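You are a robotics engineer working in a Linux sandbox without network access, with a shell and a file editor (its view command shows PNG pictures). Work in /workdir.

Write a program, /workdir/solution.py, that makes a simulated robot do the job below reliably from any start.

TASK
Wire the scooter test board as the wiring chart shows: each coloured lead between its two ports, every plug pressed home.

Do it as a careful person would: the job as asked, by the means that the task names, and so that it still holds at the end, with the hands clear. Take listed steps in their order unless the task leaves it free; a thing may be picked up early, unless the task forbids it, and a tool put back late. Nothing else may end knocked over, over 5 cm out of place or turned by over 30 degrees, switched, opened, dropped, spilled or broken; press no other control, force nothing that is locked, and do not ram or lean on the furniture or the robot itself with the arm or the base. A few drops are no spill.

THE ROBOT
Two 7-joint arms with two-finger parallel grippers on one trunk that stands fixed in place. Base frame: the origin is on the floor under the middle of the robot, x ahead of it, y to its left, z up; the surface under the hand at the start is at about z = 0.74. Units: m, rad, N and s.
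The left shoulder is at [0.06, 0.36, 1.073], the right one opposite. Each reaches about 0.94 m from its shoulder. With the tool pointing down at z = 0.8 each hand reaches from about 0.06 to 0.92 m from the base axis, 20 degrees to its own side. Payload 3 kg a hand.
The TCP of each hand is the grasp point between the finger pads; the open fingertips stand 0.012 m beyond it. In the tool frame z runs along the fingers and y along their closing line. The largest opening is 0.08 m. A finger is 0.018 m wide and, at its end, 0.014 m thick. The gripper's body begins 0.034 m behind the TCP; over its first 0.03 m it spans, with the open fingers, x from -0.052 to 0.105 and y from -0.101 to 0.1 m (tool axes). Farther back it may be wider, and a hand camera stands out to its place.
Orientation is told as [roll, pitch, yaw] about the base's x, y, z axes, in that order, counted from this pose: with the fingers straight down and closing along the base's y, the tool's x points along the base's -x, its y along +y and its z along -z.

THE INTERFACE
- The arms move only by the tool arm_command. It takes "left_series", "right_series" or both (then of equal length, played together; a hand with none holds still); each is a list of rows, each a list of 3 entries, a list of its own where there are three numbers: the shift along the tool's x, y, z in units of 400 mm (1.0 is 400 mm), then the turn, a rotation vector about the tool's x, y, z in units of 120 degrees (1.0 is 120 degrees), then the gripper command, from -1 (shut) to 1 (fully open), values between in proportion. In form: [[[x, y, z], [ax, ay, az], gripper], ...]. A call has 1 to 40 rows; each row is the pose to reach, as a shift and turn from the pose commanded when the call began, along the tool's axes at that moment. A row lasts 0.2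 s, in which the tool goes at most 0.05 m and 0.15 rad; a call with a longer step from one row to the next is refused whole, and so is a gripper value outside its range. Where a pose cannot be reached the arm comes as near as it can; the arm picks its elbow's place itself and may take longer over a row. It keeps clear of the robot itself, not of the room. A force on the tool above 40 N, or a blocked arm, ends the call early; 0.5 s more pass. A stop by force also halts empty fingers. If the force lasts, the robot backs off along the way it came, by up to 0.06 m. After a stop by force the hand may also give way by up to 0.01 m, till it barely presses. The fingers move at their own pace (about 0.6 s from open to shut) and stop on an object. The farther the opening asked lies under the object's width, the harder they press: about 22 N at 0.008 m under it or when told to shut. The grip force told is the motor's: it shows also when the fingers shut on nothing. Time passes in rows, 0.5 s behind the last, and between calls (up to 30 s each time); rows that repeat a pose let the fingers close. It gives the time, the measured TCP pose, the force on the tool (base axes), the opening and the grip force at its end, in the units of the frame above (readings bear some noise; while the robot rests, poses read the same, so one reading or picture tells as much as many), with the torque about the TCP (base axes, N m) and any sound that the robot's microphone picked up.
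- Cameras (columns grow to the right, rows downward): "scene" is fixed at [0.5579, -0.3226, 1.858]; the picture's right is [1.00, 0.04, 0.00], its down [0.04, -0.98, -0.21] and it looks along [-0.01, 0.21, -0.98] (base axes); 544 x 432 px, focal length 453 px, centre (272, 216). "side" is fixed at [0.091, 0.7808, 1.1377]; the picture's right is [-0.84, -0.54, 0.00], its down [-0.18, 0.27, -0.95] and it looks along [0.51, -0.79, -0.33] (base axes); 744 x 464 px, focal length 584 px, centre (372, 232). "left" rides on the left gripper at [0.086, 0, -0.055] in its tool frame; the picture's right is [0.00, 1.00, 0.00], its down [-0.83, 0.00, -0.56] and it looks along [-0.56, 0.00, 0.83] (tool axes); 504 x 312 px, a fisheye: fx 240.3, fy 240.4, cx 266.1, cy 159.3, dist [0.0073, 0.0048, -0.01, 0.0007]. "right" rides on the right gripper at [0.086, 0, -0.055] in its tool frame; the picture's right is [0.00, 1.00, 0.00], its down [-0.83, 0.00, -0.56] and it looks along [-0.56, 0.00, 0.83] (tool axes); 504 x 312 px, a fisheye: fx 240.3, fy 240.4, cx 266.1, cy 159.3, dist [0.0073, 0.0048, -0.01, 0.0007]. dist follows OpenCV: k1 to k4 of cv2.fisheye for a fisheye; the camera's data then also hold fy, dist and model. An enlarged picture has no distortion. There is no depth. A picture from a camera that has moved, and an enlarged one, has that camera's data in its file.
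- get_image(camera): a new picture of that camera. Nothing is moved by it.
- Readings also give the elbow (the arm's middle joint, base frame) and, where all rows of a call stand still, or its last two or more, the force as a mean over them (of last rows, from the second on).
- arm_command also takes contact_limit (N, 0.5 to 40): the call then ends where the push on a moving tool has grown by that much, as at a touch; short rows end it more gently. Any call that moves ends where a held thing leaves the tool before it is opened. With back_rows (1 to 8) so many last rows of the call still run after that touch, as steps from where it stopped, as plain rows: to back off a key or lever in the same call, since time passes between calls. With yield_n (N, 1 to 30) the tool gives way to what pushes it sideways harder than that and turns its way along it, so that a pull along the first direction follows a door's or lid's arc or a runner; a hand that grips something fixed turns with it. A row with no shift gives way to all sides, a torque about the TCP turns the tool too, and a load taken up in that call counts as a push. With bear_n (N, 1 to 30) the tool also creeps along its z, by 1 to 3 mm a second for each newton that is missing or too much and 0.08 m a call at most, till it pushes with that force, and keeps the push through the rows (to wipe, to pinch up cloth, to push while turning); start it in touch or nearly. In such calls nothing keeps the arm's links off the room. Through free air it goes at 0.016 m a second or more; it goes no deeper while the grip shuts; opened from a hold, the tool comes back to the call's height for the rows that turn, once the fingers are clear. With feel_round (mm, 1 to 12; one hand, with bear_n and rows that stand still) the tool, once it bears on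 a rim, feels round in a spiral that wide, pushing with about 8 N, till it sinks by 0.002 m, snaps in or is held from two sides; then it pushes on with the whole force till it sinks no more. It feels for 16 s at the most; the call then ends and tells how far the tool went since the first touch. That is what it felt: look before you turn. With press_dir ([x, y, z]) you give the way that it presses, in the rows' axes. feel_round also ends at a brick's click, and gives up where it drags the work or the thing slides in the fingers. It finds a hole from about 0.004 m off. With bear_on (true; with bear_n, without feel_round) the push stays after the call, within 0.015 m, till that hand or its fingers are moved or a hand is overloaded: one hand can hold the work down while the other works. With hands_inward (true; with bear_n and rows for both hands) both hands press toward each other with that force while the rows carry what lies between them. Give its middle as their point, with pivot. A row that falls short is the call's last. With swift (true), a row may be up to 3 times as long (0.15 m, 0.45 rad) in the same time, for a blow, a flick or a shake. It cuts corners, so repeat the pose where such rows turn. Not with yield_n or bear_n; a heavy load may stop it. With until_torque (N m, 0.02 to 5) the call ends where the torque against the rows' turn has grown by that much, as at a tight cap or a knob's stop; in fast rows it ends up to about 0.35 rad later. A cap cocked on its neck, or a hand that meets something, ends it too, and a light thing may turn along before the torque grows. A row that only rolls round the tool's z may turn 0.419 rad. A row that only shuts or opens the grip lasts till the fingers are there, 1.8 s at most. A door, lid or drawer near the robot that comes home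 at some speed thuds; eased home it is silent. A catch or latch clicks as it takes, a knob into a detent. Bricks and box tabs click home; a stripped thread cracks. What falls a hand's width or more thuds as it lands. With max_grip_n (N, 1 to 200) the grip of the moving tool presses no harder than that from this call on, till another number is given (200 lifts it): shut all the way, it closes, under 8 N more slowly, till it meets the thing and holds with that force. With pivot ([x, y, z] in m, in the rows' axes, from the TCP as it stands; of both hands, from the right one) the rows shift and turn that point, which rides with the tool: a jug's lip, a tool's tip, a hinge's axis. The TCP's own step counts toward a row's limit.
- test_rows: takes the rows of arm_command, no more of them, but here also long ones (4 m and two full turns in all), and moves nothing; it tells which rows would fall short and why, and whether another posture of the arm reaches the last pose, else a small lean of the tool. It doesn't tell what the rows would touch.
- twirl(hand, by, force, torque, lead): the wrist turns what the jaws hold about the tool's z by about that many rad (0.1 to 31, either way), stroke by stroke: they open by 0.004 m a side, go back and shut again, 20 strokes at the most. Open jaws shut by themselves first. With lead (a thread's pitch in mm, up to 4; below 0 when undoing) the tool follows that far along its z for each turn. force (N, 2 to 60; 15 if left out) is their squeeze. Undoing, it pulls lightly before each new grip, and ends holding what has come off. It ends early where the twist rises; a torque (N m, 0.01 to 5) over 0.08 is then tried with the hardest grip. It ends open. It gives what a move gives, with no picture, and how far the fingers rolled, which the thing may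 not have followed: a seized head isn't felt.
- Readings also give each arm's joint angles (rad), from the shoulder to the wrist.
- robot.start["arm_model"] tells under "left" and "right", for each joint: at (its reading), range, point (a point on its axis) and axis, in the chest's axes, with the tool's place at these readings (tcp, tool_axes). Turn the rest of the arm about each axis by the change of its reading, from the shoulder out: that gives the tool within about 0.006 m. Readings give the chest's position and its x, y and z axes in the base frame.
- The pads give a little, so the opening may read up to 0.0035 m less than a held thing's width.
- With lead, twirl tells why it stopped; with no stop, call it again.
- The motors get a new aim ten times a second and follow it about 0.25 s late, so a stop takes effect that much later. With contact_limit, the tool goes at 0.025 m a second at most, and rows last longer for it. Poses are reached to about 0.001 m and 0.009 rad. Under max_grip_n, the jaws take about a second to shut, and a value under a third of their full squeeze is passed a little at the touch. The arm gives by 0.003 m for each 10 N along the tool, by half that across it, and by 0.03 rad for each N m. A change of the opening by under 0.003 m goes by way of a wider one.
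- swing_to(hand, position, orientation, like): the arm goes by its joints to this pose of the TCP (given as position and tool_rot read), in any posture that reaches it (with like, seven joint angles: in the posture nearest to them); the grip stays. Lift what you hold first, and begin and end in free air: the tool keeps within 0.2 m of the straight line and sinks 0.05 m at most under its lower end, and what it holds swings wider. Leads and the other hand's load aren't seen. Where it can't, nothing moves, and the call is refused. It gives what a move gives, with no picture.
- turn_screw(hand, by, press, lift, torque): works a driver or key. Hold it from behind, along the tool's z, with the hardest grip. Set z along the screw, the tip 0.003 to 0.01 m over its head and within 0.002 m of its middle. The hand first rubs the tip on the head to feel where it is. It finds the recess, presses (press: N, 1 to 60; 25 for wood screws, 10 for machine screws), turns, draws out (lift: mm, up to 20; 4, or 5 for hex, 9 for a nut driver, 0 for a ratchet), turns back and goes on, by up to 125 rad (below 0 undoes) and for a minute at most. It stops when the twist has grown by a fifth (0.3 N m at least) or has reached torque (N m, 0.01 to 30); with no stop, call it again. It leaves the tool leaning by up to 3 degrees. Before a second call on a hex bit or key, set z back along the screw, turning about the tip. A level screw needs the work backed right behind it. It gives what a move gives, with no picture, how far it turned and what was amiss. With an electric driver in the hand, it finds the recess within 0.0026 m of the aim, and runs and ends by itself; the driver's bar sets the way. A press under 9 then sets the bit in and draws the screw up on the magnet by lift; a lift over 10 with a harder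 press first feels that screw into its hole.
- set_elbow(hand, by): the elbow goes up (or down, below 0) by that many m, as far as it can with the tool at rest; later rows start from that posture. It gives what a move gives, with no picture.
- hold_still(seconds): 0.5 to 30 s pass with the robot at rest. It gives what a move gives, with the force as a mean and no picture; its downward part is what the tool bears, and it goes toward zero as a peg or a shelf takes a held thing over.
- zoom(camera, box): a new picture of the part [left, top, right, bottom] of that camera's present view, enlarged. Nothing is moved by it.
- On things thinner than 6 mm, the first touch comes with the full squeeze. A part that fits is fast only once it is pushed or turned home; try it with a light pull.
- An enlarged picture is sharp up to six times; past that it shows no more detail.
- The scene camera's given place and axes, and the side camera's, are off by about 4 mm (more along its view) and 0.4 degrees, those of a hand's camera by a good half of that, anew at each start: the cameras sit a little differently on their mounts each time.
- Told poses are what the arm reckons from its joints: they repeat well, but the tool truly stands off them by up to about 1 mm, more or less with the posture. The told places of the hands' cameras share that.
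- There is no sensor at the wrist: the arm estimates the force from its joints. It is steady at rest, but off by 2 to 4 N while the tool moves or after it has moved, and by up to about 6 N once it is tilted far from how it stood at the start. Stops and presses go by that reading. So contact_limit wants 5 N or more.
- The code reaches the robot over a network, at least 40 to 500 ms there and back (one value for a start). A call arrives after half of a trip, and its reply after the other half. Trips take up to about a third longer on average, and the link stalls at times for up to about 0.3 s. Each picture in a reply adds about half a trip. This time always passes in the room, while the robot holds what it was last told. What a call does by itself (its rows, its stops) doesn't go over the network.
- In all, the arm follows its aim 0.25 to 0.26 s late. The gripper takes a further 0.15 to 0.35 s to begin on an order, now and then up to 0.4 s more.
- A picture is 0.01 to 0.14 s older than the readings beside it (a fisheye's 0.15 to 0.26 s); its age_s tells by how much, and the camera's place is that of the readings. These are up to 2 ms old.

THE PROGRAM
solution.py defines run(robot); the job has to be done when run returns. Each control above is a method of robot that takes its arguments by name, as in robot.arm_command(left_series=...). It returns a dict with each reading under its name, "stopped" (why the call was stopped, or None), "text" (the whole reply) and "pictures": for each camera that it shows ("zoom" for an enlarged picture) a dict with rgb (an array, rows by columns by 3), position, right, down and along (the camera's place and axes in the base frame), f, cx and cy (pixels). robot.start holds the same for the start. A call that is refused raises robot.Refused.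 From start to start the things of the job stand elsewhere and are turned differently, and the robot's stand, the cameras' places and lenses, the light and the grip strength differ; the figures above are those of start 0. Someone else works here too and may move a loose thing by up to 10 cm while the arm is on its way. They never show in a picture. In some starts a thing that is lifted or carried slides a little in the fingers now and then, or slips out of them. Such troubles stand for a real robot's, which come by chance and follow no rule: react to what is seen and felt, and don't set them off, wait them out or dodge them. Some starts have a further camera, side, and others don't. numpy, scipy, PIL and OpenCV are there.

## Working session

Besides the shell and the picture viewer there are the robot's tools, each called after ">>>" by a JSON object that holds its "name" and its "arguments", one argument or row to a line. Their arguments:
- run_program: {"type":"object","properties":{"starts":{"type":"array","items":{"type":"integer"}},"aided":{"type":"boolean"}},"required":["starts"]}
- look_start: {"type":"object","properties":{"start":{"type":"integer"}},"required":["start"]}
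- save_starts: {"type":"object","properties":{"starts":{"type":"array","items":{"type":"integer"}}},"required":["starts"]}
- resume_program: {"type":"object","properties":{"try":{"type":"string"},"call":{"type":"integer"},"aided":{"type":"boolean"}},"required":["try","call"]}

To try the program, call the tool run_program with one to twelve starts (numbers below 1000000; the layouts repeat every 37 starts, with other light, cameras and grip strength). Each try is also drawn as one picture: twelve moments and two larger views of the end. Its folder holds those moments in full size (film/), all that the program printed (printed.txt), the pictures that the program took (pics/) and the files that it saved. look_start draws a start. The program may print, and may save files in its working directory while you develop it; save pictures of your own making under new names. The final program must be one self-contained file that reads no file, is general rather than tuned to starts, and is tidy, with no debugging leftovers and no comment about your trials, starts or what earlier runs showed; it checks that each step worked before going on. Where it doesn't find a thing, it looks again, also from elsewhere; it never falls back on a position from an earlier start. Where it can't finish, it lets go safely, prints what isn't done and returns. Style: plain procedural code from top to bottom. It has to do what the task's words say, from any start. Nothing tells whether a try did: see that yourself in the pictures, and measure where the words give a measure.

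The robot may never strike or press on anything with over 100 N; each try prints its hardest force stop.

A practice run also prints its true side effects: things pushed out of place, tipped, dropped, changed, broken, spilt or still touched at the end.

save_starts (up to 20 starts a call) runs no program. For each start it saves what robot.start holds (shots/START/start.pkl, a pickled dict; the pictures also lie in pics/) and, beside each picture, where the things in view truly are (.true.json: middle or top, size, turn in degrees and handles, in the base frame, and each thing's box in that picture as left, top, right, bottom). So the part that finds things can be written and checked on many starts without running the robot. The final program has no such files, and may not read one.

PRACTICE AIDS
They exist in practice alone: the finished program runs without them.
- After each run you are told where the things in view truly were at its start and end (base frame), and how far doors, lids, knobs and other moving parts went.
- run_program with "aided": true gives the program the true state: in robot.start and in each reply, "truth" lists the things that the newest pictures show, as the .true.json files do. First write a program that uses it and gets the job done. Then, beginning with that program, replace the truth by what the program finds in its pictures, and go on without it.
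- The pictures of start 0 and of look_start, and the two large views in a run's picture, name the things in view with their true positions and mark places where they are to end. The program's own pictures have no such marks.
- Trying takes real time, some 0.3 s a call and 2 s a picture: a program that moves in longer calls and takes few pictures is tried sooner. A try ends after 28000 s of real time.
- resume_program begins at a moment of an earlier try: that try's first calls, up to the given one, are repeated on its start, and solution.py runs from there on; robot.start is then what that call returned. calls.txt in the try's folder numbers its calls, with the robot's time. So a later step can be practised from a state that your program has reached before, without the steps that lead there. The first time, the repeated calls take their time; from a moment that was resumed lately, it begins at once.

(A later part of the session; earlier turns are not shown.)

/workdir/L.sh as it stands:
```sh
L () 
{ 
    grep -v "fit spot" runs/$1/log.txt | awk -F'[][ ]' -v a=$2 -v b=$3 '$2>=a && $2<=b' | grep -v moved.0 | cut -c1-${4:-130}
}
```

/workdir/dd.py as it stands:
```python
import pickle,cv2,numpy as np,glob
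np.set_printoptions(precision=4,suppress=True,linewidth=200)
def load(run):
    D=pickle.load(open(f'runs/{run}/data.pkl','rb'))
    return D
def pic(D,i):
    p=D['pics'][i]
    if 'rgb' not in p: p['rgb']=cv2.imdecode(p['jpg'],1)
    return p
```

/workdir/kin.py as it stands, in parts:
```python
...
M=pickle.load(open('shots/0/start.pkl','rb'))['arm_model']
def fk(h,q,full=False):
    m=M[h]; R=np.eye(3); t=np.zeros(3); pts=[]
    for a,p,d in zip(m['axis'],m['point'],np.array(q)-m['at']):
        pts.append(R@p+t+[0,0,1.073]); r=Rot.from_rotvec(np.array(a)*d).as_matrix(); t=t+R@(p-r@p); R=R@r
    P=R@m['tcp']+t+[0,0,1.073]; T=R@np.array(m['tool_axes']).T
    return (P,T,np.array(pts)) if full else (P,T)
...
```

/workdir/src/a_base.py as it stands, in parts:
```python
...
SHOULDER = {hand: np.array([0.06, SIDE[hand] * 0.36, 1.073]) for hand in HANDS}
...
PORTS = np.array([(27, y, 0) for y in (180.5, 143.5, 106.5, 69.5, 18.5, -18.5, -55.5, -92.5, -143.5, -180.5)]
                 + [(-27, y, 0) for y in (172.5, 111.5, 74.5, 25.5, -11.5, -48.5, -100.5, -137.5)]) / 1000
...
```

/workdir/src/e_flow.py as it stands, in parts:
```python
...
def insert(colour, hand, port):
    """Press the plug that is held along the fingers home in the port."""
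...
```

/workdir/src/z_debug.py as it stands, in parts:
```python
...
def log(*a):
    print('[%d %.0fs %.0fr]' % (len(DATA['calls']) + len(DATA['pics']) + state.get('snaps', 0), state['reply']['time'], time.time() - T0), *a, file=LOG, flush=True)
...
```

View /workdir/v/a.png

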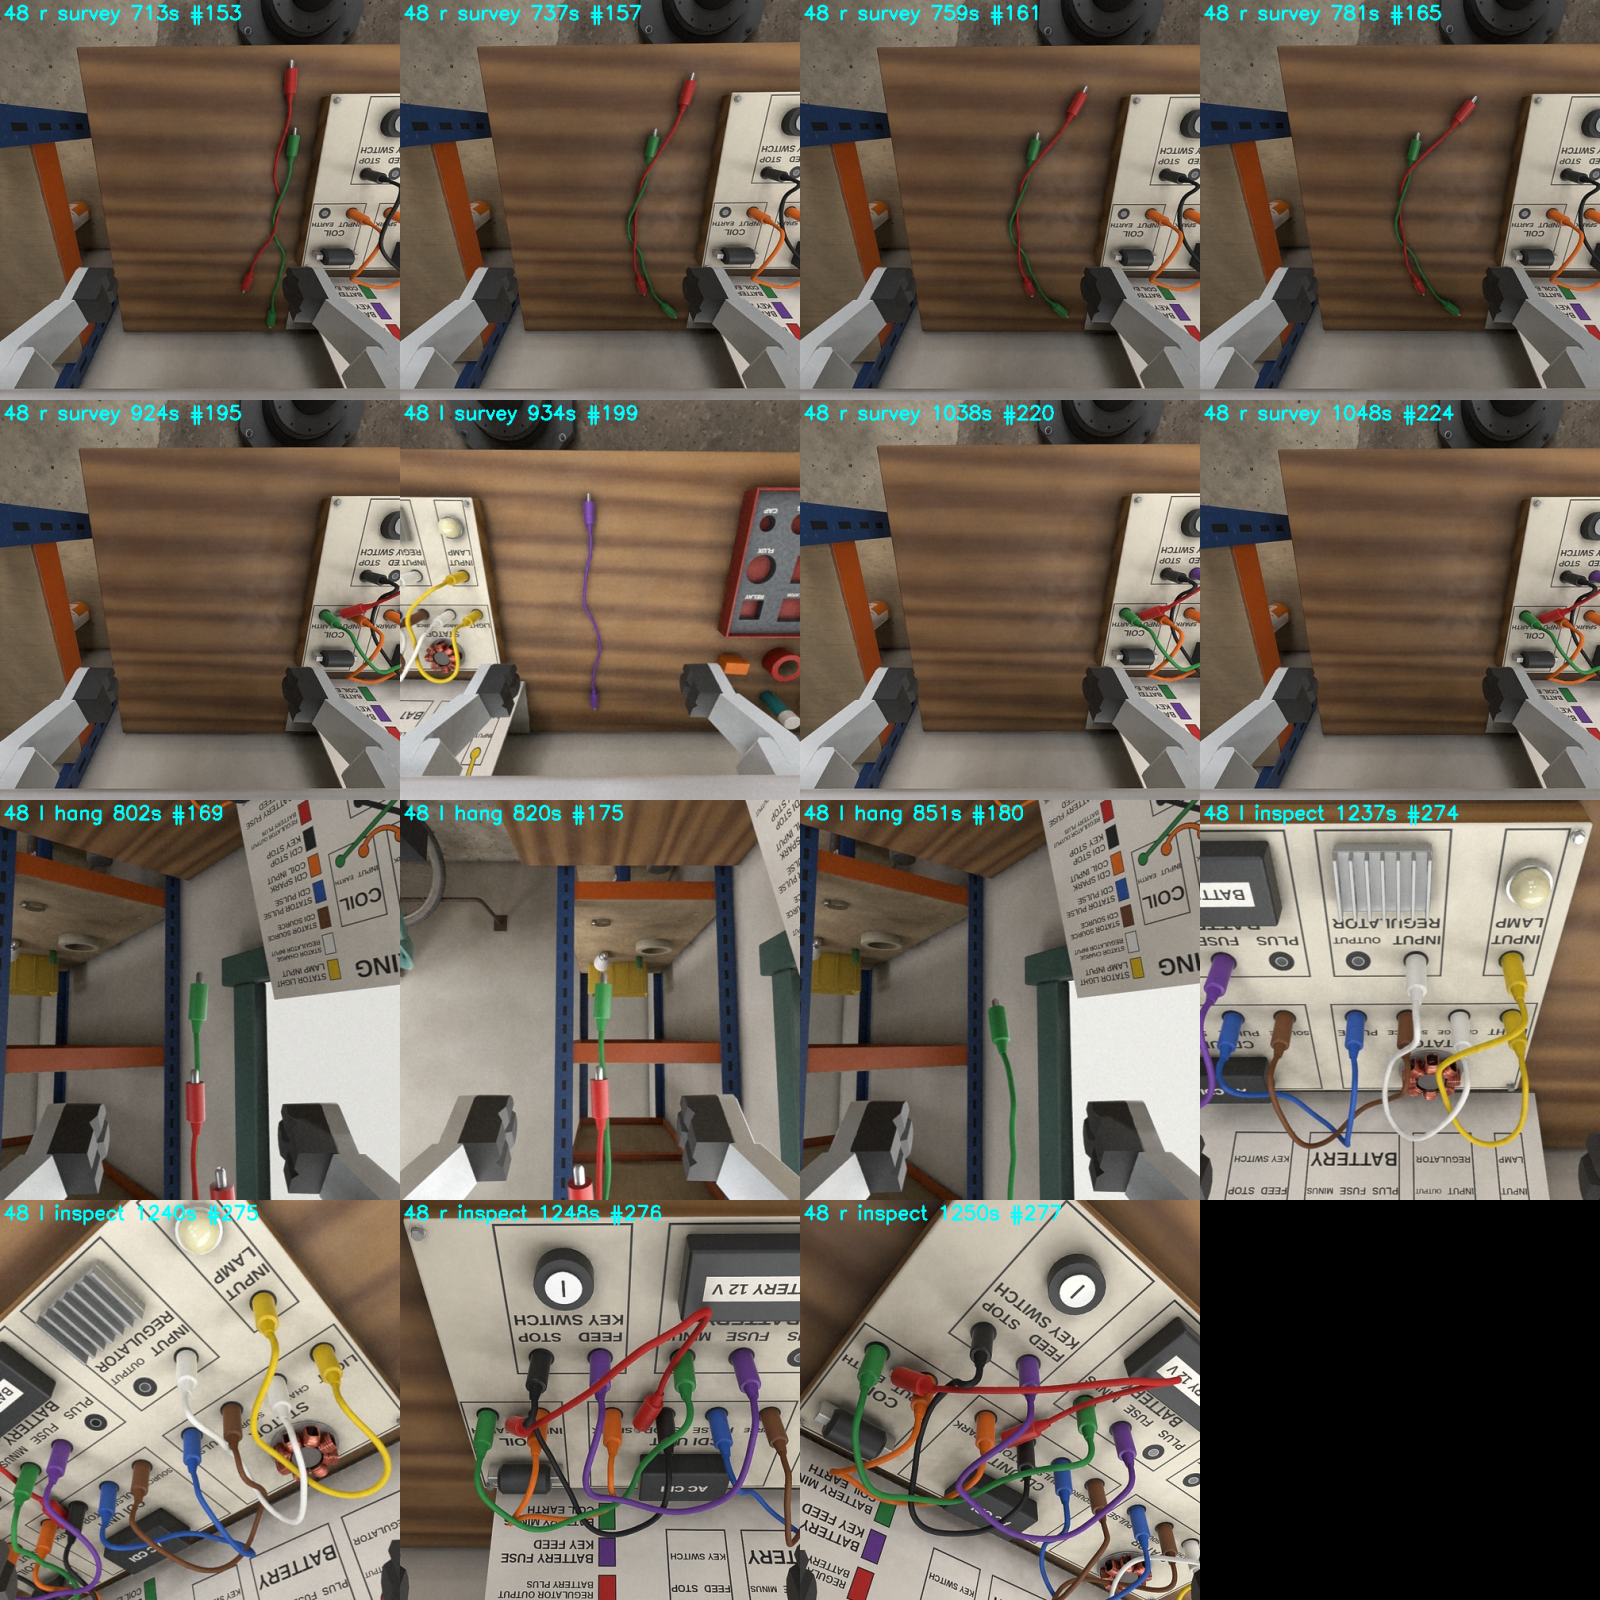

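```bash
cd /workdir; cat > el.py <<'E'
# el.py NNN : posture statistics
from dd import *
from kin import fk, M
import sys
for run in sorted(glob.glob(f'runs/{sys.argv[1]}_start*')):
    D=load(run[5:]); b=D['state']['board']; out=[]
    for h in ('left','right'):
        Q=np.array([c[h+'_joint angles'] for c in D['calls']]); T=[c['time'] for c in D['calls']]
        best=(9,0,None); low=(9,0)
        for q,t in zip(Q,T):
            P,R,pts=fk(h,q,True)
            seg=np.vstack([np.linspace(pts[3],pts[5],12),np.linspace(pts[5],pts[6],3)])
            d=np.linalg.norm(seg[:,:2]-(b[:2]+[-0.07,-0.53]),axis=1).min()
            if d<best[0]: best=(d,t,q)
            if seg[:,2].min()<low[0]: low=(seg[:,2].min(),t)
        out.append(f'{h} |q3|max {np.abs(Q[:,2]).max():.2f} q6min {Q[:,5].min():.2f} q4max {Q[:,3].max():.2f} |q7| {np.abs(Q[:,6]).max():.2f} low {low[0]:.2f}'+(f' post {best[0]:.3f} @{best[1]:.0f} {best[2].round(1)}' if h=='right' else ''))
    print(run[14:],b[:2].round(2),*out,sep=' | ')
E
OMP_NUM_THREADS=1 python3 el.py 015; python3 -c "
from kin import *
print(M['right']['range']); print(np.array(M['right']['point']))"; python3 - <<'E'
import cv2,numpy as np
ims=[cv2.imread(f'/workdir/runs/015_start60/pics/{n}_side.png') for n in (284,369)]
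cv2.imwrite('/workdir/v/b.png',np.hstack(ims))
E
```

```text
44 | [ 0.52 -0.02] | left |q3|max 2.12 q6min -0.32 q4max 2.97 |q7| 2.78 low 0.85 | right |q3|max 2.16 q6min -0.25 q4max 2.99 |q7| 2.65 low 0.85 post 0.135 @314 [-0.1  0.4 -0.   2.6  0.1  0.1  0.1]
46 | [ 0.68 -0.12] | left |q3|max 1.90 q6min 0.04 q4max 2.58 |q7| 2.58 low 0.85 | right |q3|max 0.90 q6min 0.01 q4max 2.61 |q7| 2.53 low 0.85 post 0.133 @316 [-0.2  0.6 -0.1  1.8  0.1  0.7 -0.4]
48 | [ 0.52 -0.02] | left |q3|max 2.12 q6min -0.39 q4max 2.95 |q7| 3.43 low 0.85 | right |q3|max 1.04 q6min -0.27 q4max 2.97 |q7| 2.55 low 0.85 post 0.143 @311 [-0.   0.  -0.1  3.   0.4  0.  -0.4]
50 | [ 0.63 -0.12] | left |q3|max 2.20 q6min -0.10 q4max 2.63 |q7| 2.71 low 0.85 | right |q3|max 0.71 q6min 0.03 q4max 2.68 |q7| 2.48 low 0.85 post 0.140 @302 [-0.3  0.4 -0.   2.5  0.4  0.1 -0.6]
51 | [ 0.67 -0.02] | left |q3|max 0.78 q6min 0.04 q4max 2.51 |q7| 2.56 low 0.85 | right |q3|max 1.94 q6min 0.07 q4max 2.56 |q7| 2.53 low 0.85 post 0.166 @299 [-0.1  0.5  0.   2.4 -0.1  0.2  0.2]
52 | [ 0.53 -0.02] | left |q3|max 2.73 q6min -0.27 q4max 2.98 |q7| 2.85 low 0.85 | right |q3|max 1.07 q6min -0.29 q4max 3.00 |q7| 2.60 low 0.85 post 0.128 @286 [-0.1  0.3 -0.1  2.6  0.   0.3 -0.4]
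54 | [ 0.68 -0.02] | left |q3|max 0.74 q6min -0.05 q4max 2.58 |q7| 2.58 low 0.85 | right |q3|max 1.95 q6min 0.05 q4max 2.57 |q7| 3.07 low 0.85 post 0.148 @332 [-0.2  0.5  0.   2.4 -0.   0.  -0.1]
60 | [0.53 0.08] | left |q3|max 2.29 q6min -0.39 q4max 2.95 |q7| 2.85 low 0.85 | right |q3|max 1.98 q6min -0.27 q4max 2.93 |q7| 2.70 low 0.85 post 0.114 @489 [ 2.2 -0.6 -2.   2.3  1.6  1.2 -2.6]
61 | [ 0.58 -0.02] | left |q3|max 1.15 q6min -0.24 q4max 2.89 |q7| 2.63 low 0.85 | right |q3|max 1.08 q6min -0.16 q4max 2.83 |q7| 2.55 low 0.85 post 0.117 @1048 [-0.   0.4 -0.1  2.3  0.1  0.4 -0.7]
64 | [ 0.53 -0.12] | left |q3|max 1.56 q6min -0.28 q4max 3.01 |q7| 2.98 low 0.85 | right |q3|max 1.74 q6min -0.44 q4max 2.94 |q7| 2.64 low 0.85 post 0.145 @258 [-0.3  0.2  0.   2.8  0.5  0.1 -0.7]
74 | [ 0.57 -0.07] | left |q3|max 2.16 q6min -0.15 q4max 2.82 |q7| 2.62 low 0.85 | right |q3|max 1.03 q6min -0.15 q4max 2.82 |q7| 2.54 low 0.85 post 0.133 @275 [-0.2  0.4 -0.   2.4  0.   0.4  0. ]
93 | [ 0.67 -0.02] | left |q3|max 0.66 q6min -0.02 q4max 2.53 |q7| 2.57 low 0.85 | right |q3|max 1.95 q6min -0.01 q4max 2.60 |q7| 2.57 low 0.85 post 0.111 @308 [-0.2  0.6  0.1  1.9 -0.1  0.6 -0.2]
[[-2.86234, 2.86234], [-1.72788, 1.72788], [-2.86234, 2.86234], [0.10472, 3.03687], [-2.86234, 2.86234], [-0.57596, 3.12414], [-3.64774, 2.07694]]
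[[ 0.06  -0.36   0.   ]
 [ 0.06  -0.36   0.   ]
 [-0.069 -0.374  0.288]
 [ 0.004 -0.355  0.322]
 [ 0.373 -0.275  0.213]
 [ 0.373 -0.275  0.213]
 [ 0.459 -0.257  0.106]]
```

View /workdir/v/b.png

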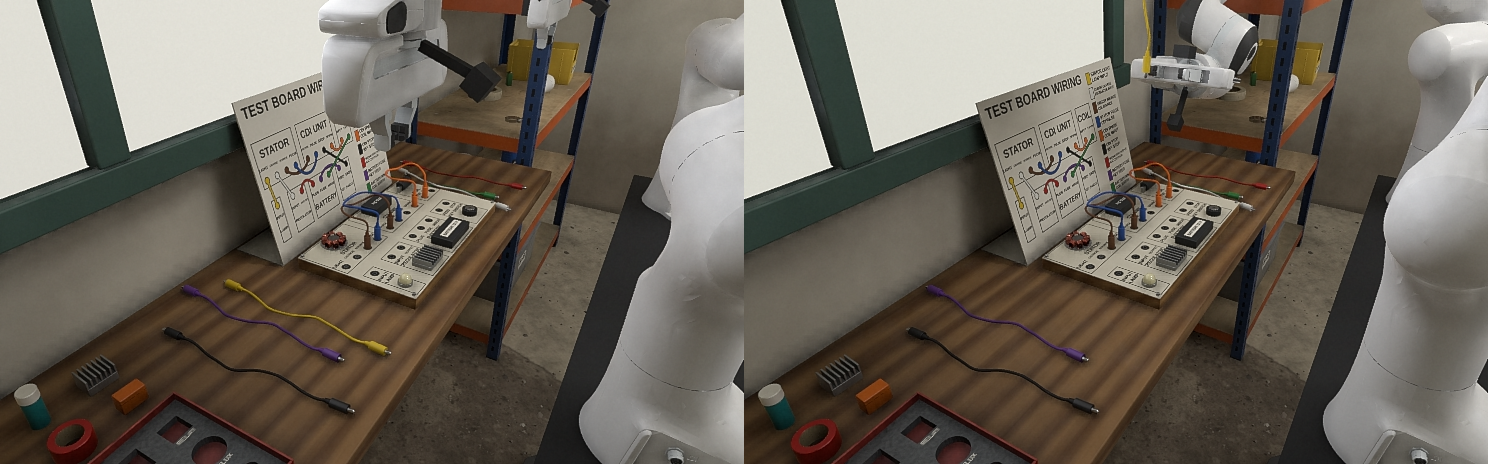

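```bash
cd /workdir; cat > el2.py <<'E'
from dd import *
from kin import fk, M
import sys
for run in sorted(glob.glob(f'runs/{sys.argv[1]}_start*')):
    D=load(run[5:]); b=D['state']['board']; h='right'; rows=[]; last=None
    for c in D['calls']:
        q=np.array(c[h+'_joint angles']); P,R,pts=fk(h,q,True)
        if R[1,2]>0.93 and (last is None or c['time']-last>20):
            last=c['time']; seg=np.linspace(pts[3],pts[5],12)
            rows.append('%4.0fs e%s d%.2f'%(c['time'],pts[3].round(2),np.linalg.norm(seg[:,:2]-(b[:2]+[-0.07,-0.53]),axis=1).min()))
    print(run[14:],b[:2].round(2),*rows,sep=' ')
E
OMP_NUM_THREADS=1 python3 el2.py 015; python3 - <<'E'
import pickle,numpy as np
B=pickle.load(open('/workdir/boards.pkl','rb')); print(type(B)); 
for k in B: print(k, np.round(np.hstack([np.ravel(x) for x in B[k]]) if isinstance(B[k],(list,tuple)) else B[k],2)[:5], end='; ')
E
```

```text
44 [ 0.52 -0.02]  366s e[ 0.2  -0.29  1.36] d0.31  571s e[ 0.24 -0.39  1.35] d0.26  988s e[ 0.17 -0.25  1.36] d0.31
46 [ 0.68 -0.12]  514s e[ 0.25 -0.27  1.32] d0.38  991s e[ 0.26 -0.33  1.33] d0.37 1118s e[ 0.26 -0.34  1.33] d0.37
48 [ 0.52 -0.02]  351s e[ 0.2  -0.29  1.36] d0.31  556s e[ 0.2  -0.3   1.36] d0.31
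50 [ 0.63 -0.12]  621s e[ 0.26 -0.34  1.33] d0.37  983s e[ 0.25 -0.32  1.34] d0.37
51 [ 0.67 -0.02]  196s e[ 0.24 -0.24  1.32] d0.33  334s e[ 0.28 -0.35  1.32] d0.31  416s e[ 0.25 -0.27  1.32] d0.34  551s e[ 0.27 -0.35  1.32] d0.31  870s e[ 0.27 -0.36  1.32] d0.31
52 [ 0.53 -0.02]  350s e[ 0.2  -0.29  1.36] d0.31  550s e[ 0.2  -0.28  1.36] d0.31  890s e[ 0.18 -0.25  1.36] d0.32
54 [ 0.68 -0.02]  212s e[ 0.23 -0.22  1.31] d0.34  369s e[ 0.27 -0.35  1.32] d0.32  464s e[ 0.25 -0.27  1.32] d0.33  702s e[ 0.26 -0.36  1.33] d0.32 1073s e[ 0.27 -0.35  1.33] d0.32
60 [0.53 0.08]  325s e[ 0.2  -0.28  1.36] d0.24  414s e[ 0.26 -0.55  1.25] d0.13  448s e[ 0.22 -0.22  1.32] d0.26  487s e[ 0.28 -0.45  1.3 ] d0.14  604s e[ 0.21 -0.29  1.35] d0.24  927s e[ 0.2  -0.28  1.35] d0.25
61 [ 0.58 -0.02]  393s e[ 0.21 -0.26  1.34] d0.32  637s e[ 0.22 -0.28  1.35] d0.32 1120s e[ 0.21 -0.26  1.34] d0.31
64 [ 0.53 -0.12]  295s e[ 0.2  -0.31  1.36] d0.37  490s e[ 0.2  -0.31  1.36] d0.37  804s e[ 0.26 -0.6   1.17] d0.19
74 [ 0.57 -0.07]  330s e[ 0.22 -0.32  1.35] d0.34  519s e[ 0.23 -0.32  1.35] d0.34  841s e[ 0.22 -0.29  1.35] d0.35
93 [ 0.67 -0.02]  206s e[ 0.24 -0.24  1.32] d0.32  246s e[ 0.24 -0.21  1.3 ] d0.39  389s e[ 0.27 -0.34  1.32] d0.32  496s e[ 0.25 -0.26  1.32] d0.34  531s e[ 0.26 -0.26  1.31] d0.32  633s e[ 0.28 -0.36  1.32] d0.31  978s e[ 0.27 -0.35  1.33] d0.32
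<class 'dict'>
0 [ 9.    0.58 -0.07 -0.02]; 1 [ 9.    0.58 -0.07 -0.01]; 2 [ 9.    0.53 -0.02 -0.01]; 3 [ 9.    0.63 -0.13 -0.02]; 4 [ 9.    0.68 -0.02  0.  ]; 5 [ 9.    0.63 -0.02 -0.01]; 6 [ 9.    0.58 -0.13 -0.01]; 7 [ 9.    0.53 -0.03 -0.01]; 8 [ 9.    0.63 -0.11 -0.02]; 9 [ 9.    0.68 -0.12 -0.01]; 10 [ 9.    0.52  0.03 -0.02]; 11 [ 9.    0.52 -0.02 -0.01]; 12 [ 9.    0.58 -0.07 -0.01]; 13 [ 9.    0.62 -0.13 -0.02]; 14 [ 9.    0.68 -0.02 -0.01]; 15 [ 9.    0.53 -0.03  0.01]; 16 [ 9.    0.68 -0.09 -0.03]; 17 [ 9.    0.68 -0.03 -0.01]; 18 [ 9.    0.63  0.07 -0.01]; 19 [ 9.    0.67 -0.02 -0.02]; 20 [ 9.    0.58 -0.08 -0.01]; 21 [ 9.    0.64  0.07 -0.02]; 22 [ 9.    0.58  0.03 -0.02]; 23 [ 9.    0.52  0.08 -0.02]; 24 [ 9.    0.58 -0.02 -0.01]; 25 [ 9.    0.63  0.02 -0.02]; 26 [ 9.    0.68  0.03 -0.02]; 27 [ 9.    0.52 -0.12 -0.01]; 28 [ 9.    0.58 -0.08 -0.02]; 29 [ 9.    0.68  0.02 -0.01]; 30 [ 9.    0.68 -0.12 -0.02]; 31 [ 9.    0.68 -0.07 -0.01]; 32 [ 9.    0.58  0.03 -0.02]; 33 [ 9.    0.52  0.08 -0.01]; 34 [ 9.    0.52 -0.02 -0.02]; 35 [ 9.    0.53  0.07 -0.02]; 36 [ 9.    0.68 -0.12 -0.01]; 
```

```bash
cd /workdir; cat > el3.py <<'E'
from dd import *
from kin import fk, M
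import sys
for spec in sys.argv[1:]:
    run,h,a,b=spec.split(':'); D=load(run); last=None; print(spec)
    for c in D['calls']:
        q=np.array(c[h+'_joint angles'])
        if float(a)<=c['time']<=float(b) and (last is None or np.abs(q-last).max()>0.05):
            last=q; print('%5.0f'%c['time'],np.round(c[h+'_position'],2),np.round(c[h+'_tool_rot'],2),q.round(2),np.round(c[h+'_elbow'],2))
E
OMP_NUM_THREADS=1 python3 el3.py 015_start60:right:296:330 015_start60:right:370:415 015_start64:right:765:830 015_start44:right:548:575
```

```text
015_start60:right:296:330
  298 [0.51 0.04 1.14] [-0.   -0.84  1.57] [ 0.65 -0.07 -0.05  2.13  1.    0.81 -1.6 ] [ 0.11 -0.33  1.39]
  310 [ 0.51 -0.03  1.2 ] [ 0.   -0.84  1.57] [ 0.58 -0.21 -0.11  2.14  0.9   0.98 -1.54] [ 0.08 -0.36  1.4 ]
  312 [ 0.42 -0.03  1.12] [-0.   -0.87  0.96] [ 0.73 -0.45  0.13  2.66  1.16  0.13 -1.18] [ 0.   -0.4   1.39]
  321 [ 0.51 -0.05  1.12] [ 0.01 -0.87  1.56] [ 0.69 -0.18 -0.26  2.29  1.03  0.9  -1.77] [ 0.09 -0.36  1.4 ]
  325 [0.52 0.03 1.05] [-2.86 -1.37 -1.85] [ 0.66  0.27 -0.28  2.29  2.04  1.58 -2.63] [ 0.2  -0.28  1.36]
  326 [0.52 0.1  1.06] [-2.93 -1.37 -1.78] [ 0.72  0.32 -0.2   2.17  2.14  1.47 -2.59] [ 0.2  -0.26  1.35]
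015_start60:right:370:415
  371 [ 0.55 -0.1   0.99] [ 0.   -0.84  1.57] [ 0.72  0.11 -0.41  2.27  1.21  0.91 -2.12] [ 0.16 -0.31  1.38]
  375 [ 0.39 -0.25  1.08] [-0.01 -0.    0.  ] [ 0.28 -0.66  0.04  2.65  0.02  1.15  0.31] [-0.06 -0.39  1.37]
  400 [ 0.42 -0.03  1.12] [ 0.   -0.87  0.95] [ 1.11 -0.49 -0.31  2.76  0.44 -0.01 -0.62] [ 0.05 -0.44  1.39]
  409 [ 0.51 -0.05  1.12] [-0.   -0.88  1.58] [ 1.74 -0.56 -1.19  2.36  0.44  0.58 -1.4 ] [ 0.16 -0.49  1.36]
  414 [ 0.51 -0.01  1.08] [ 0.04 -1.28  1.53] [ 2.1  -1.02 -1.44  2.43  0.61  0.22 -1.78] [ 0.26 -0.55  1.25]
015_start64:right:765:830
  765 [ 0.41 -0.47  0.82] [ 0.   -0.18  0.14] [ 0.28  0.16 -0.39  2.78  1.13  0.11 -1.37] [ 0.19 -0.36  1.37]
  767 [ 0.42 -0.47  0.78] [ 0.   -0.13  0.14] [ 0.23  0.29 -0.31  2.7   1.28  0.12 -1.47] [ 0.23 -0.35  1.35]
  768 [ 0.42 -0.47  0.77] [ 0.   -0.13  0.14] [ 0.19  0.35 -0.26  2.66  1.41  0.11 -1.58] [ 0.24 -0.35  1.34]
  771 [ 0.42 -0.47  0.76] [ 0.   -0.13  0.13] [ 0.16  0.41 -0.22  2.61  1.55  0.11 -1.72] [ 0.26 -0.35  1.33]
  776 [ 0.54 -0.47  1.11] [ 0.   -0.13  0.13] [ 0.41 -0.33 -0.6   2.28 -0.18  1.02 -0.22] [ 0.04 -0.42  1.39]
  780 [ 0.51 -0.06  1.14] [-0.   -0.84  1.57] [ 1.31 -0.32 -0.83  2.3   0.73  0.79 -1.56] [ 0.11 -0.42  1.39]
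  791 [ 0.51 -0.13  1.2 ] [ 0.   -0.84  1.57] [ 1.16 -0.47 -0.78  2.26  0.55  0.96 -1.45] [ 0.08 -0.47  1.38]
  794 [ 0.42 -0.13  1.12] [ 0.01 -0.87  0.95] [ 0.87 -0.74 -0.29  2.89  0.61  0.18 -0.94] [-0.02 -0.49  1.36]
  800 [ 0.51 -0.15  1.12] [-0.   -0.87  1.58] [ 1.28 -0.5  -0.98  2.41  0.57  0.82 -1.63] [ 0.09 -0.49  1.37]
  804 [ 0.51 -0.06  1.05] [ 3.05 -1.33 -1.48] [ 2.   -1.25 -1.66  2.4   1.15  0.63 -2.54] [ 0.26 -0.6   1.17]
  805 [0.51 0.01 1.06] [ 3.02 -1.33 -1.45] [ 2.19 -1.3  -1.61  2.31  1.28  0.5  -2.64] [ 0.3  -0.56  1.16]
  811 [ 0.5  -0.21  0.91] [ 0.   -0.84  1.57] [ 1.86 -0.47 -1.73  2.56  0.76  0.56 -2.15] [ 0.18 -0.49  1.35]
015_start44:right:548:575
  550 [ 0.51 -0.01  1.14] [ 0.   -0.84  1.56] [-0.56 -0.26  0.97  2.18  1.19  1.06 -1.74] [ 0.07 -0.28  1.39]
  555 [ 0.51 -0.08  1.2 ] [-0.   -0.84  1.57] [-0.58 -0.39  0.78  2.16  1.16  1.32 -1.74] [ 0.04 -0.28  1.39]
  558 [ 0.42 -0.08  1.12] [-0.   -0.87  0.96] [-0.34 -0.96  0.87  2.71  1.63  0.91 -1.41] [-0.14 -0.22  1.3 ]
  567 [ 0.51 -0.1   1.12] [ 0.   -0.88  1.58] [-0.61 -0.33  0.82  2.31  1.22  1.23 -1.94] [ 0.06 -0.28  1.39]
  571 [ 0.51 -0.01  1.05] [ 2.98 -1.34 -1.42] [-0.52  0.38  0.86  2.33  1.82  1.37 -2.65] [ 0.24 -0.39  1.35]
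  572 [0.52 0.06 1.06] [ 2.98 -1.34 -1.41] [-0.39  0.43  0.9   2.23  1.91  1.25 -2.65] [ 0.25 -0.37  1.34]
```

```bash
cd /workdir; . L.sh; L 015_start46 285 345 170 | grep -v hardest; echo; L 015_start54 268 322 170| grep -v hardest; echo; L 015_start61 150 180 170; L 015_start46 540 565 170
```

```text
[285 523s 1379r] step yellow {'left': None, 'right': 'cross'} [0, 10]
[290 531s 1405r] fit cross yellow 0.67 [0.78 0.68 0.64] moved [-0.1  0.6  1.1] 3 deg err 1.9
[290 531s 1405r] in hand right [-1.7107  3.5085] 100.7 deg 0.0118
[292 536s 1412r] in hand left [-0.0393 23.6842] 0.2 deg 0.0122
[294 540s 1420r] step yellow {'left': 'along', 'right': None} [0, 10]
[302 550s 1449r] fit hang yellow 1.10 [1.18 1.08] moved [ 0.4 -0.7  0.5] 10 deg err 1.7
[303 550s 1453r] fit hang2 yellow 1.22 [1.16 1.3 ] moved [-0.4 -0.7  0.2] 0 deg err 1.9
[303 550s 1453r] hanging [-0.0046  0.0018  0.0033] [-0.0142  0.2047 -0.9787]
[308 561s 1475r] in hand right [-0.3617  3.6274] 103.9 deg 0.0122
[308 561s 1475r] step yellow {'left': 'along', 'right': 'cross'} [0, 10]
[311 566s 1495r] fit along yellow 0.65 [0.72 0.74] moved [-1.7  0.9 -1.9] 1 deg err 0.8
[311 566s 1495r] in hand left [ 1.6062 25.6042] 0.7 deg 0.0122
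[312 566s 1498r] socket 0 [-1.0215  0.5051]
[315 574s 1512r] insert 0 [ 3.5331 -0.7245  1.7007] [-2.0, 2.4, 19.8] None
[316 575s 1516r] MISHAP yellow the plug did not snap home
[317 575s 1518r] step yellow {'left': 'along', 'right': 'cross'} [0, 10]
[320 577s 1528r] fit along yellow 0.64 [0.8  0.61] moved [-1.1  0.4  0.9] 5 deg err 0.7
[320 577s 1528r] in hand left [ 2.7375 24.7523] 5.2 deg 0.0123
[321 577s 1532r] socket 0 [-0.9226  0.2883]
[325 587s 1551r] insert 0 [ 2.0919 -0.7161  0.6667] [-0.9, 1.4, 16.0] None
[326 588s 1556r] MISHAP yellow the plug did not snap home
[327 588s 1558r] step yellow {'left': 'along', 'right': 'cross'} [0, 10]
[330 591s 1569r] fit along yellow 0.64 [0.75 0.57] moved [0.2 0.2 0.6] 1 deg err 0.7
[330 591s 1569r] in hand left [ 2.5278 24.1096] 6.4 deg 0.0123
[331 591s 1573r] socket 0 [-0.7779  0.3495]
[334 599s 1591r] insert 0 [ 0.5111 -0.6467 -0.8116] [-4.9, 0.6, 16.3] snap
[336 603s 1603r] step yellow {'left': None, 'right': 'cross'} [10]
[341 610s 1621r] fit cross yellow 0.79 [0.93 0.8  0.75] moved [-0.   2.   0.1] 2 deg err 1.5
[341 610s 1621r] in hand right [-1.7685  5.0099] 102.1 deg 0.0122
[344 617s 1631r] in hand left [-0.0875 23.023 ] 0.3 deg 0.0122

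[271 482s 1383r] fit cross yellow 0.69 [1.09 0.98 0.23] moved [ 0.9  2.7 -2.9] 5 deg err 2.0
[271 482s 1383r] in hand right [0.9247 8.3699] 99.4 deg 0.0117
[273 487s 1390r] in hand left [ 0.0014 25.929 ] -0.4 deg 0.0119
[275 490s 1395r] step yellow {'left': 'along', 'right': None} [0, 10]
[283 500s 1419r] fit hang yellow 1.16 [1.11 1.29] moved [2.1 1.2 0.3] 10 deg err 1.7
[284 500s 1422r] fit hang2 yellow 1.21 [1.1  1.35] moved [-0.4 -0.8  0.4] 0 deg err 1.2
[284 500s 1422r] hanging [-0.0034  0.0041  0.0056] [-0.0009  0.2013 -0.9795]
[289 510s 1437r] in hand right [-0.5391  3.8048] 104.0 deg 0.0119
[289 510s 1437r] step yellow {'left': 'along', 'right': 'cross'} [0, 10]
[292 515s 1455r] fit along yellow 0.67 [0.64 0.83] moved [-3.  -0.   0.1] 3 deg err 1.6
[292 515s 1455r] in hand left [ 3.0309 25.878 ] 2.2 deg 0.0119
[293 515s 1459r] socket 0 [-0.9758  0.2238]
[295 521s 1472r] insert 0 [ 3.5328 -0.4005  3.5082] [-2.9, 0.6, 22.3] None
[296 523s 1476r] MISHAP yellow the plug did not snap home
[297 523s 1478r] step yellow {'left': 'along', 'right': 'cross'} [0, 10]
[300 525s 1487r] fit along yellow 0.69 [0.59 0.81] moved [0.1 0.1 0.3] 0 deg err 2.0
[300 525s 1487r] in hand left [ 2.9759 25.5403] 1.9 deg 0.0119
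[301 525s 1491r] socket 0 [-0.8062  0.5454]
[304 532s 1507r] insert 0 [ 3.3031 -0.7613  3.6459] [-2.7, 0.5, 22.1] None
[305 534s 1511r] MISHAP yellow the plug did not snap home
[306 534s 1513r] step yellow {'left': 'along', 'right': 'cross'} [0, 10]
[309 536s 1523r] fit along yellow 0.66 [0.56 0.79] moved [-0.2 -0.1 -0. ] 0 deg err 2.1
[309 536s 1523r] in hand left [ 3.2206 25.548 ] 2.2 deg 0.0119
[310 536s 1526r] socket 0 [-0.8408  0.3293]
[315 546s 1546r] insert 0 [ 1.9756 -0.4533  3.5383] [-5.6, 1.3, 19.3] None
[316 547s 1550r] MISHAP yellow the plug did not snap home
[317 547s 1552r] step yellow {'left': 'along', 'right': 'cross'} [0, 10]
[320 549s 1561r] fit along yellow 0.70 [0.71 0.78] moved [ 0.   0.3 -0. ] 3 deg err 1.5
[320 549s 1561r] in hand left [ 3.202  25.5511] 4.7 deg 0.0119
[320 549s 1561r] MISHAP yellow the plug does not sit well along the fingers
[321 549s 1564r] step yellow {'left': 'cable', 'right': 'cross'} [0, 10]

[152 288s 903r] fit cross brown 0.65 [0.67 0.87 0.58] moved [ 0.2 -2.8  0.4] 1 deg err 2.7
[152 288s 903r] in hand left [-1.9888  5.3959] 104.3 deg 0.0115
[154 293s 912r] in hand right [ 0.6171 22.8378] -0.1 deg 0.0118
[156 297s 919r] step brown {'left': None, 'right': 'along'} [2]
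[159 302s 939r] fit along brown 0.63 [0.89 0.45] moved [-0.3  0.5 -1. ] 1 deg err 1.1
[159 302s 939r] in hand right [ 0.9143 23.8765] 0.5 deg 0.0118
[160 302s 942r] socket 2 [-0.2465  0.2435]
[164 311s 963r]     stopped in row 9 (right hand): the force on the tool changed by as much as was asked; the commanded pose now l [] ('right', [0.6057, 0.0861, 0.7952], 
[164 311s 963r] insert 2 [ 2.4992 -0.162   7.3123] [-1.9, -2.5, -3.0] None
[165 313s 966r] MISHAP brown the plug did not snap home
[168 317s 976r] step brown {'left': None, 'right': 'along'} [2]
[171 319s 990r] fit along brown 0.61 [0.75 0.57] moved [-2.   0.1 -1. ] 4 deg err 1.2
[171 319s 990r] in hand right [ 2.9312 24.8439] 4.3 deg 0.0118
[172 319s 993r] socket 2 [-0.6491 -0.0982]
[175 328s 1011r] insert 2 [0.2667 0.0089 0.283 ] [-7.8, -6.3, 16.6] snap
[180 338s 1031r] step blue {'left': None, 'right': None} [3, 5]
[543 997s 2308r] in hand right [-0.2597  3.5426] 104.1 deg 0.0118
[543 997s 2308r] step white {'left': 'along', 'right': 'cross'} [1, 11]
[546 1001s 2321r] fit along white 0.74 [0.85 0.79] moved [-2.5  0.3 -2.8] 1 deg 
[546 1001s 2321r] in hand left [ 2.3879 27.6437] 0.6 deg 0.0122
[547 1001s 2325r] socket 1 [-0.709   0.5756]
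[550 1009s 2341r] insert 1 [ 3.5338 -0.8605  2.5612] [0.0, 1.6, 20.4] None
[551 1011s 2346r] MISHAP white the plug did not snap home
[552 1011s 2348r] step white {'left': 'along', 'right': 'cross'} [1, 11]
[555 1013s 2357r] fit along white 0.68 [0.71 0.68] moved [0.5 0.2 0.1] 1 deg 
[555 1013s 2357r] in hand left [ 1.9025 27.5287] 0.1 deg 0.0122
[556 1013s 2361r] socket 1 [-0.5912  0.5427]
[559 1022s 2375r] insert 1 [ 1.5602 -0.7441 -0.7238] [-2.8, 0.1, 14.8] snap
[561 1026s 2385r] step white {'left': None, 'right': 'cross'} [11]
```

```bash
cd /workdir; cat > ins.py <<'E'
import re,glob,sys,numpy as np
from dd import load
np.set_printoptions(precision=1,suppress=True,linewidth=200)
sys.path.insert(0,'.'); import solution as S
rows=[]
for run in sorted(glob.glob(f'runs/{sys.argv[1]}_start*')):
    b=load(run[5:])['state']['board']; ih=so=None
    for l in open(run+'/log.txt'):
        if 'in hand' in l: m=re.search(r'in hand (\w+) \[(.*?)\] (\S+) deg',l); ih=(m[1],np.array(m[2].split(),float),float(m[3]))
        if '] socket' in l: m=re.search(r'\[([^\[]*)\]\s*$',l); so=np.array(m[1].split(),float) if m and 'None' not in l else np.zeros(2)
        if '] insert' in l:
            m=re.search(r'insert (\d+) \[(.*?)\] \[(.*?)\] (\w+)',l); p=int(m[1]); r=(b+S.PORTS[p]-S.SHOULDER[ih[0]])[:2]
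            rows.append((ih[0],np.linalg.norm(r),run[14:],p,ih[1][0],ih[2],so,np.array(m[2].split(),float),np.array(eval(m[3])),m[4]))
for h in ('left','right'):
  for lo,hi in ((0,.52),(.52,.58),(.58,.64),(.64,.7),(.7,.9)):
    R=[r for r in rows if r[0]==h and lo<r[1]<=hi]
    if R: print(h,lo,len(R),'fail',sum(r[9]!='snap' for r in R),'inhand %.1f±%.1f'%(np.mean([r[4] for r in R]),np.std([r[4] for r in R])),'lean %.1f'%np.mean([r[5] for r in R]),'socket',np.mean([r[6] for r in R],0),'end',np.mean([r[7] for r in R],0),'±',np.std([r[7] for r in R],0),'F',np.mean([r[8] for r in R],0))
if len(sys.argv)>2:
  for r in rows:
    if r[0]==sys.argv[2] and r[1]>float(sys.argv[3]): print(*r)
E
OMP_NUM_THREADS=1 python3 ins.py 015 left 0.6
```

```text
left 0 9 fail 0 inhand 0.4±1.2 lean 1.0 socket [0.0699 0.1959] end [ 0.1516  0.1608 -1.2929] ± [0.4044 0.1995 0.6726] F [-3.9778  4.1778 16.6333]
left 0.52 12 fail 0 inhand 0.3±1.2 lean 1.0 socket [0.064  0.2963] end [ 0.3836 -0.1038 -0.5116] ± [0.5197 0.4139 0.8353] F [-4.2     3.1583 14.5667]
left 0.58 19 fail 0 inhand 0.5±0.9 lean 1.1 socket [0.1999 0.3017] end [ 0.3842 -0.2678 -0.2833] ± [0.4886 0.3101 1.2074] F [-5.0526  3.9947 17.1789]
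left 0.64 29 fail 3 inhand 0.8±1.3 lean 0.8 socket [0.0932 0.2034] end [ 1.0442 -0.429  -0.0851] ± [0.9285 0.2625 1.5245] F [-4.6483  2.4241 17.3793]
left 0.7 19 fail 3 inhand 1.0±1.7 lean 1.8 socket [-0.2091  0.2056] end [ 1.0687 -0.5857 -0.0789] ± [1.0786 0.223  1.0757] F [-4.4526  2.3895 16.5421]
right 0 17 fail 0 inhand 0.3±1.1 lean 1.4 socket [-0.0112  0.0729] end [0.572  0.197  0.1148] ± [0.3963 0.2818 0.4716] F [-1.9824 -1.5941  9.3294]
right 0.52 35 fail 0 inhand 0.4±0.7 lean 1.2 socket [-0.0482  0.0116] end [0.573  0.2428 0.0019] ± [0.4802 0.3346 0.5847] F [-4.9571 -2.7571 16.7343]
right 0.58 30 fail 0 inhand 0.6±0.7 lean 1.6 socket [-0.0556 -0.0829] end [ 0.5489  0.1993 -0.0014] ± [0.4975 0.2979 0.6678] F [-5.9467 -3.4267 17.9467]
right 0.64 36 fail 0 inhand 0.3±0.8 lean 1.3 socket [0.1223 0.1008] end [ 0.6463  0.1942 -0.3634] ± [0.4661 0.3571 0.8162] F [-5.0694 -3.6722 16.8111]
right 0.7 15 fail 1 inhand 0.4±1.0 lean 0.4 socket [-0.2208  0.0729] end [0.7423 0.1851 0.3831] ± [0.7458 0.3487 1.9599] F [-6.2933 -5.1333 15.4267]
left 0.6332247589910329 44 5 0.7195 0.9 [0.0047 0.5087] [-0.0975 -0.4006 -0.3844] [-5.9  3.2 18. ] snap
left 0.7084524121673925 46 0 1.6062 0.7 [-1.0215  0.5051] [ 3.5331 -0.7245  1.7007] [-2.   2.4 19.8] None
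left 0.7084524121673925 46 0 2.7375 5.2 [-0.9226  0.2883] [ 2.0919 -0.7161  0.6667] [-0.9  1.4 16. ] None
left 0.7084524121673925 46 0 2.5278 6.4 [-0.7779  0.3495] [ 0.5111 -0.6467 -0.8116] [-4.9  0.6 16.3] snap
left 0.663581752102452 46 10 1.2583 4.4 [-0.6724  0.1435] [ 1.9626 -0.792  -0.6235] [-3.2  2.7 16.6] snap
left 0.724872772606144 46 1 2.3879 0.6 [-0.709   0.5756] [ 3.5338 -0.8605  2.5612] [ 0.   1.6 20.4] None
left 0.724872772606144 46 1 1.9025 0.1 [-0.5912  0.5427] [ 1.5602 -0.7441 -0.7238] [-2.8  0.1 14.8] snap
left 0.6939617196685943 46 11 1.2425 -0.5 [-0.3993  0.1133] [ 0.4295 -0.8782  0.3251] [-5.4  0.8 19.6] snap
left 0.7143000661663936 46 12 0.9467 0.7 [-0.1015  0.0586] [-0.0851 -0.6516 -0.0973] [-6.7  2.9 19.6] snap
left 0.7432156523690089 46 13 1.8875 1.6 [ 0.0917 -0.0048] [ 1.1935 -0.5209  0.2734] [-3.8  1.4 17.3] snap
left 0.6328290870346875 48 5 0.1976 1.3 [0.3151 0.3203] [ 0.6839 -0.2212  0.3714] [-6.   5.6 19.6] snap
left 0.6811128439117226 50 1 -0.5098 0.7 [ 1.0895 -0.1348] [ 0.5764 -0.2711 -0.8606] [-1.6  5.9 17.4] snap
left 0.652277225611488 50 11 -1.006 -0.6 [0.9194 0.2492] [ 0.6078 -0.08   -0.1697] [-3.1  5.6 16.4] snap
left 0.6738855634265994 50 12 -0.4116 1.2 [0.4679 0.3934] [ 0.7383  0.1458 -0.4363] [-2.5  4.9 17.7] snap
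left 0.7044755639909189 50 13 -1.1137 0.3 [-0.0592  0.402 ] [ 0.2731 -0.0614 -0.0831] [-3.3  3.5 18. ] snap
left 0.6971324068496525 51 2 -0.8062 -0.3 [ 0.3395 -0.1377] [ 1.8334 -0.7229 -1.7253] [-0.9  3.2 11.8] snap
left 0.736060432918292 51 4 -1.8209 -3.4 [-0.1069 -0.1942] [ 1.4692 -0.6969 -0.8957] [-3.4  0.9 13.7] snap
left 0.7124354897452312 51 3 0.3614 1.3 [ 0.0541 -0.1976] [ 1.147  -0.8939 -2.6867] [-1.8  0.8 10.2] snap
left 0.7548958174982834 51 5 -1.9509 -2.6 [-0.5085 -0.1281] [ 1.9185 -0.9309 -0.7901] [-2.4  2.3 12.5] snap
left 0.6716145650169548 51 0 -1.2696 0.3 [ 0.7242 -0.2808] [ 1.7275 -0.4496 -1.5704] [-1.7  1.6 11.6] snap
left 0.6228585354215893 51 10 -0.5096 0.6 [1.0048 0.2422] [ 1.5693 -0.7295 -1.5776] [-2.2  1.6 14.2] snap
left 0.6834916665998579 51 1 -0.0587 -0.3 [ 0.748  -0.0112] [ 2.3432 -0.8853 -0.9027] [-2.   2.7 13.4] snap
left 0.6456990918489637 51 11 0.0079 -1.0 [0.5661 0.2034] [ 1.44   -0.1116 -0.5701] [-1.2  0.4 13.6] snap
left 0.661912419873743 51 12 -0.3378 -0.0 [0.063 0.281] [ 1.1757 -0.2513 -2.6155] [-0.7  0.  11.5] snap
left 0.6858707602755113 51 13 -1.9382 -4.9 [-0.0132  0.3031] [ 1.368  -0.7637 -0.8926] [-5.2  1.6 15.3] snap
left 0.6340069449309419 52 5 0.3946 1.5 [ 0.5026 -0.0823] [ 0.499  -0.1955 -0.1385] [-7.   4.3 18.9] snap
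left 0.6977449514506949 54 2 2.1172 3.1 [-0.2095  0.5635] [ 0.9354 -0.5716  0.2989] [-7.   2.8 19.6] snap
left 0.7365992748249766 54 4 0.838 1.0 [0.2697 0.3282] [-0.1497 -0.5555 -0.2811] [-8.5  6.  16.8] snap
left 0.7130169342700103 54 3 4.5013 13.4 [-0.1137  0.3455] [ 0.0481 -0.2633  0.6179] [-10.6   2.2  20.8] snap
left 0.7554042778231753 54 5 1.5997 2.0 [0.6127 0.4974] [ 0.0334 -0.7407  0.7512] [-8.4  3.  18.6] snap
left 0.6722884460655183 54 0 3.0309 2.2 [-0.9758  0.2238] [ 3.5328 -0.4005  3.5082] [-2.9  0.6 22.3] None
left 0.6722884460655183 54 0 2.9759 1.9 [-0.8062  0.5454] [ 3.3031 -0.7613  3.6459] [-2.7  0.5 22.1] None
left 0.6722884460655183 54 0 3.2206 2.2 [-0.8408  0.3293] [ 1.9756 -0.4533  3.5383] [-5.6  1.3 19.3] None
left 0.6722884460655183 54 0 1.9503 2.0 [-0.8505  0.4798] [ 1.4508 -0.3285  0.6999] [-4.3  2.1 19.6] snap
left 0.6235102922948667 54 10 2.3609 2.9 [-0.895   0.1258] [-0.3917 -0.6674  0.5769] [-10.1  -0.7  20.8] snap
left 0.6841351372309866 54 1 1.5894 0.8 [-0.2878  0.6207] [ 0.6466 -0.4996  0.5668] [-5.9  1.6 19.5] snap
left 0.6462951618020955 54 11 1.1692 -0.2 [-0.4158  0.0572] [ 0.1171 -0.8342  0.6591] [-7.5  1.7 22.5] snap
left 0.6624745787195675 54 12 2.4429 1.8 [-0.3183  0.1595] [ 0.2109 -0.4859  1.111 ] [-10.6   4.2  22.1] snap
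left 0.6863885990280488 54 13 1.5115 1.2 [0.1662 0.0942] [-0.2134 -0.5541  0.224 ] [-13.9   3.2  20.8] snap
left 0.6249035523296051 61 3 0.6267 5.2 [0.208  0.6628] [ 1.0953 -0.2717  4.2507] [-1.3  2.  -2.5] snap
left 0.6730138113713379 61 5 0.9161 1.2 [0.5355 0.3944] [-0.0746 -0.1378  0.7653] [-8.4  5.1 22.7] snap
left 0.6034526577077309 61 13 -0.3326 2.1 [0.2829 0.2997] [ 0.1879  0.0719 -0.7817] [-5.6  7.2 20.5] snap
left 0.6408738537430333 64 3 -0.3218 0.2 [-0.1051 -0.2153] [ 0.2214 -0.4659  0.4478] [-6.8  5.2 19.2] snap
left 0.7004890135514866 64 5 -1.5558 0.2 [-0.4806 -0.2772] [ 0.4388 -0.3359 -0.3366] [-6.   4.9 16.1] snap
left 0.6312817374919258 64 13 0.0412 0.2 [-0.3858 -0.0268] [ 0.2959 -0.1125  0.0889] [-6.   5.4 18.9] snap
left 0.6509594549385552 74 3 0.9111 -1.1 [0.3376 0.3843] [ 0.781  -0.2133 -1.3192] [-2.5  3.2 14.5] snap
left 0.7035921791869953 74 5 1.0341 3.0 [0.5092 0.6601] [ 0.0747 -0.4512 -0.8221] [-3.8  3.4 14.2] snap
left 0.6130127695763451 74 1 1.7243 -1.1 [0.5384 0.6064] [ 0.2652 -0.3244 -1.2636] [-4.1  3.2 16.8] snap
left 0.6038059424965775 74 12 1.8127 2.0 [0.3021 0.4728] [ 0.6969 -0.5591 -0.1925] [-3.6  5.2 18.4] snap
left 0.6339386944693906 74 13 0.673 1.1 [0.2847 0.4898] [ 0.3467 -0.4676 -1.2874] [-2.4  4.4 13.7] snap
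left 0.6972650584934386 93 2 0.3242 0.9 [0.4428 0.0118] [ 0.6433 -0.1907 -1.5811] [-2.6  0.1 13.6] snap
left 0.7362500017121755 93 4 0.5831 0.9 [-0.1702  0.0956] [ 1.0095 -0.3334 -0.6223] [-6.4  2.4 16.2] snap
left 0.7125930645550508 93 3 3.2169 2.7 [ 0.2191 -0.0847] [ 0.4021 -0.4427  0.2441] [-4.2  1.1 17.1] snap
left 0.7551068658655402 93 5 -0.571 -0.2 [-0.1668  0.1444] [ 1.3015 -0.5581 -0.1648] [-4.7  4.5 15.9] snap
left 0.6716933333625228 93 0 0.624 0.9 [0.6882 0.09  ] [ 1.1415 -0.329  -1.3925] [-3.9  1.4 17.2] snap
left 0.6229575911079033 93 10 0.5412 2.2 [0.5365 0.3932] [ 0.365  -0.4467 -0.979 ] [-4.9  2.7 17.1] snap
left 0.6835980163369096 93 1 1.2771 0.9 [0.633  0.1024] [ 0.8556 -0.4356 -0.3941] [-7.8  0.4 16.1] snap
left 0.6458451633748563 93 11 1.4017 1.6 [0.3059 0.5004] [ 0.3554 -0.2009 -1.1897] [-5.4 -0.4 15.6] snap
left 0.6620848049236558 93 12 0.7518 2.7 [0.2937 0.0873] [-0.1489 -0.1947 -1.57  ] [-4.8  2.9 15.6] snap
left 0.6860753261899981 93 13 1.4519 0.6 [0.2776 0.3466] [ 0.3467 -0.3248 -0.4447] [-4.7  5.  16.8] snap
```

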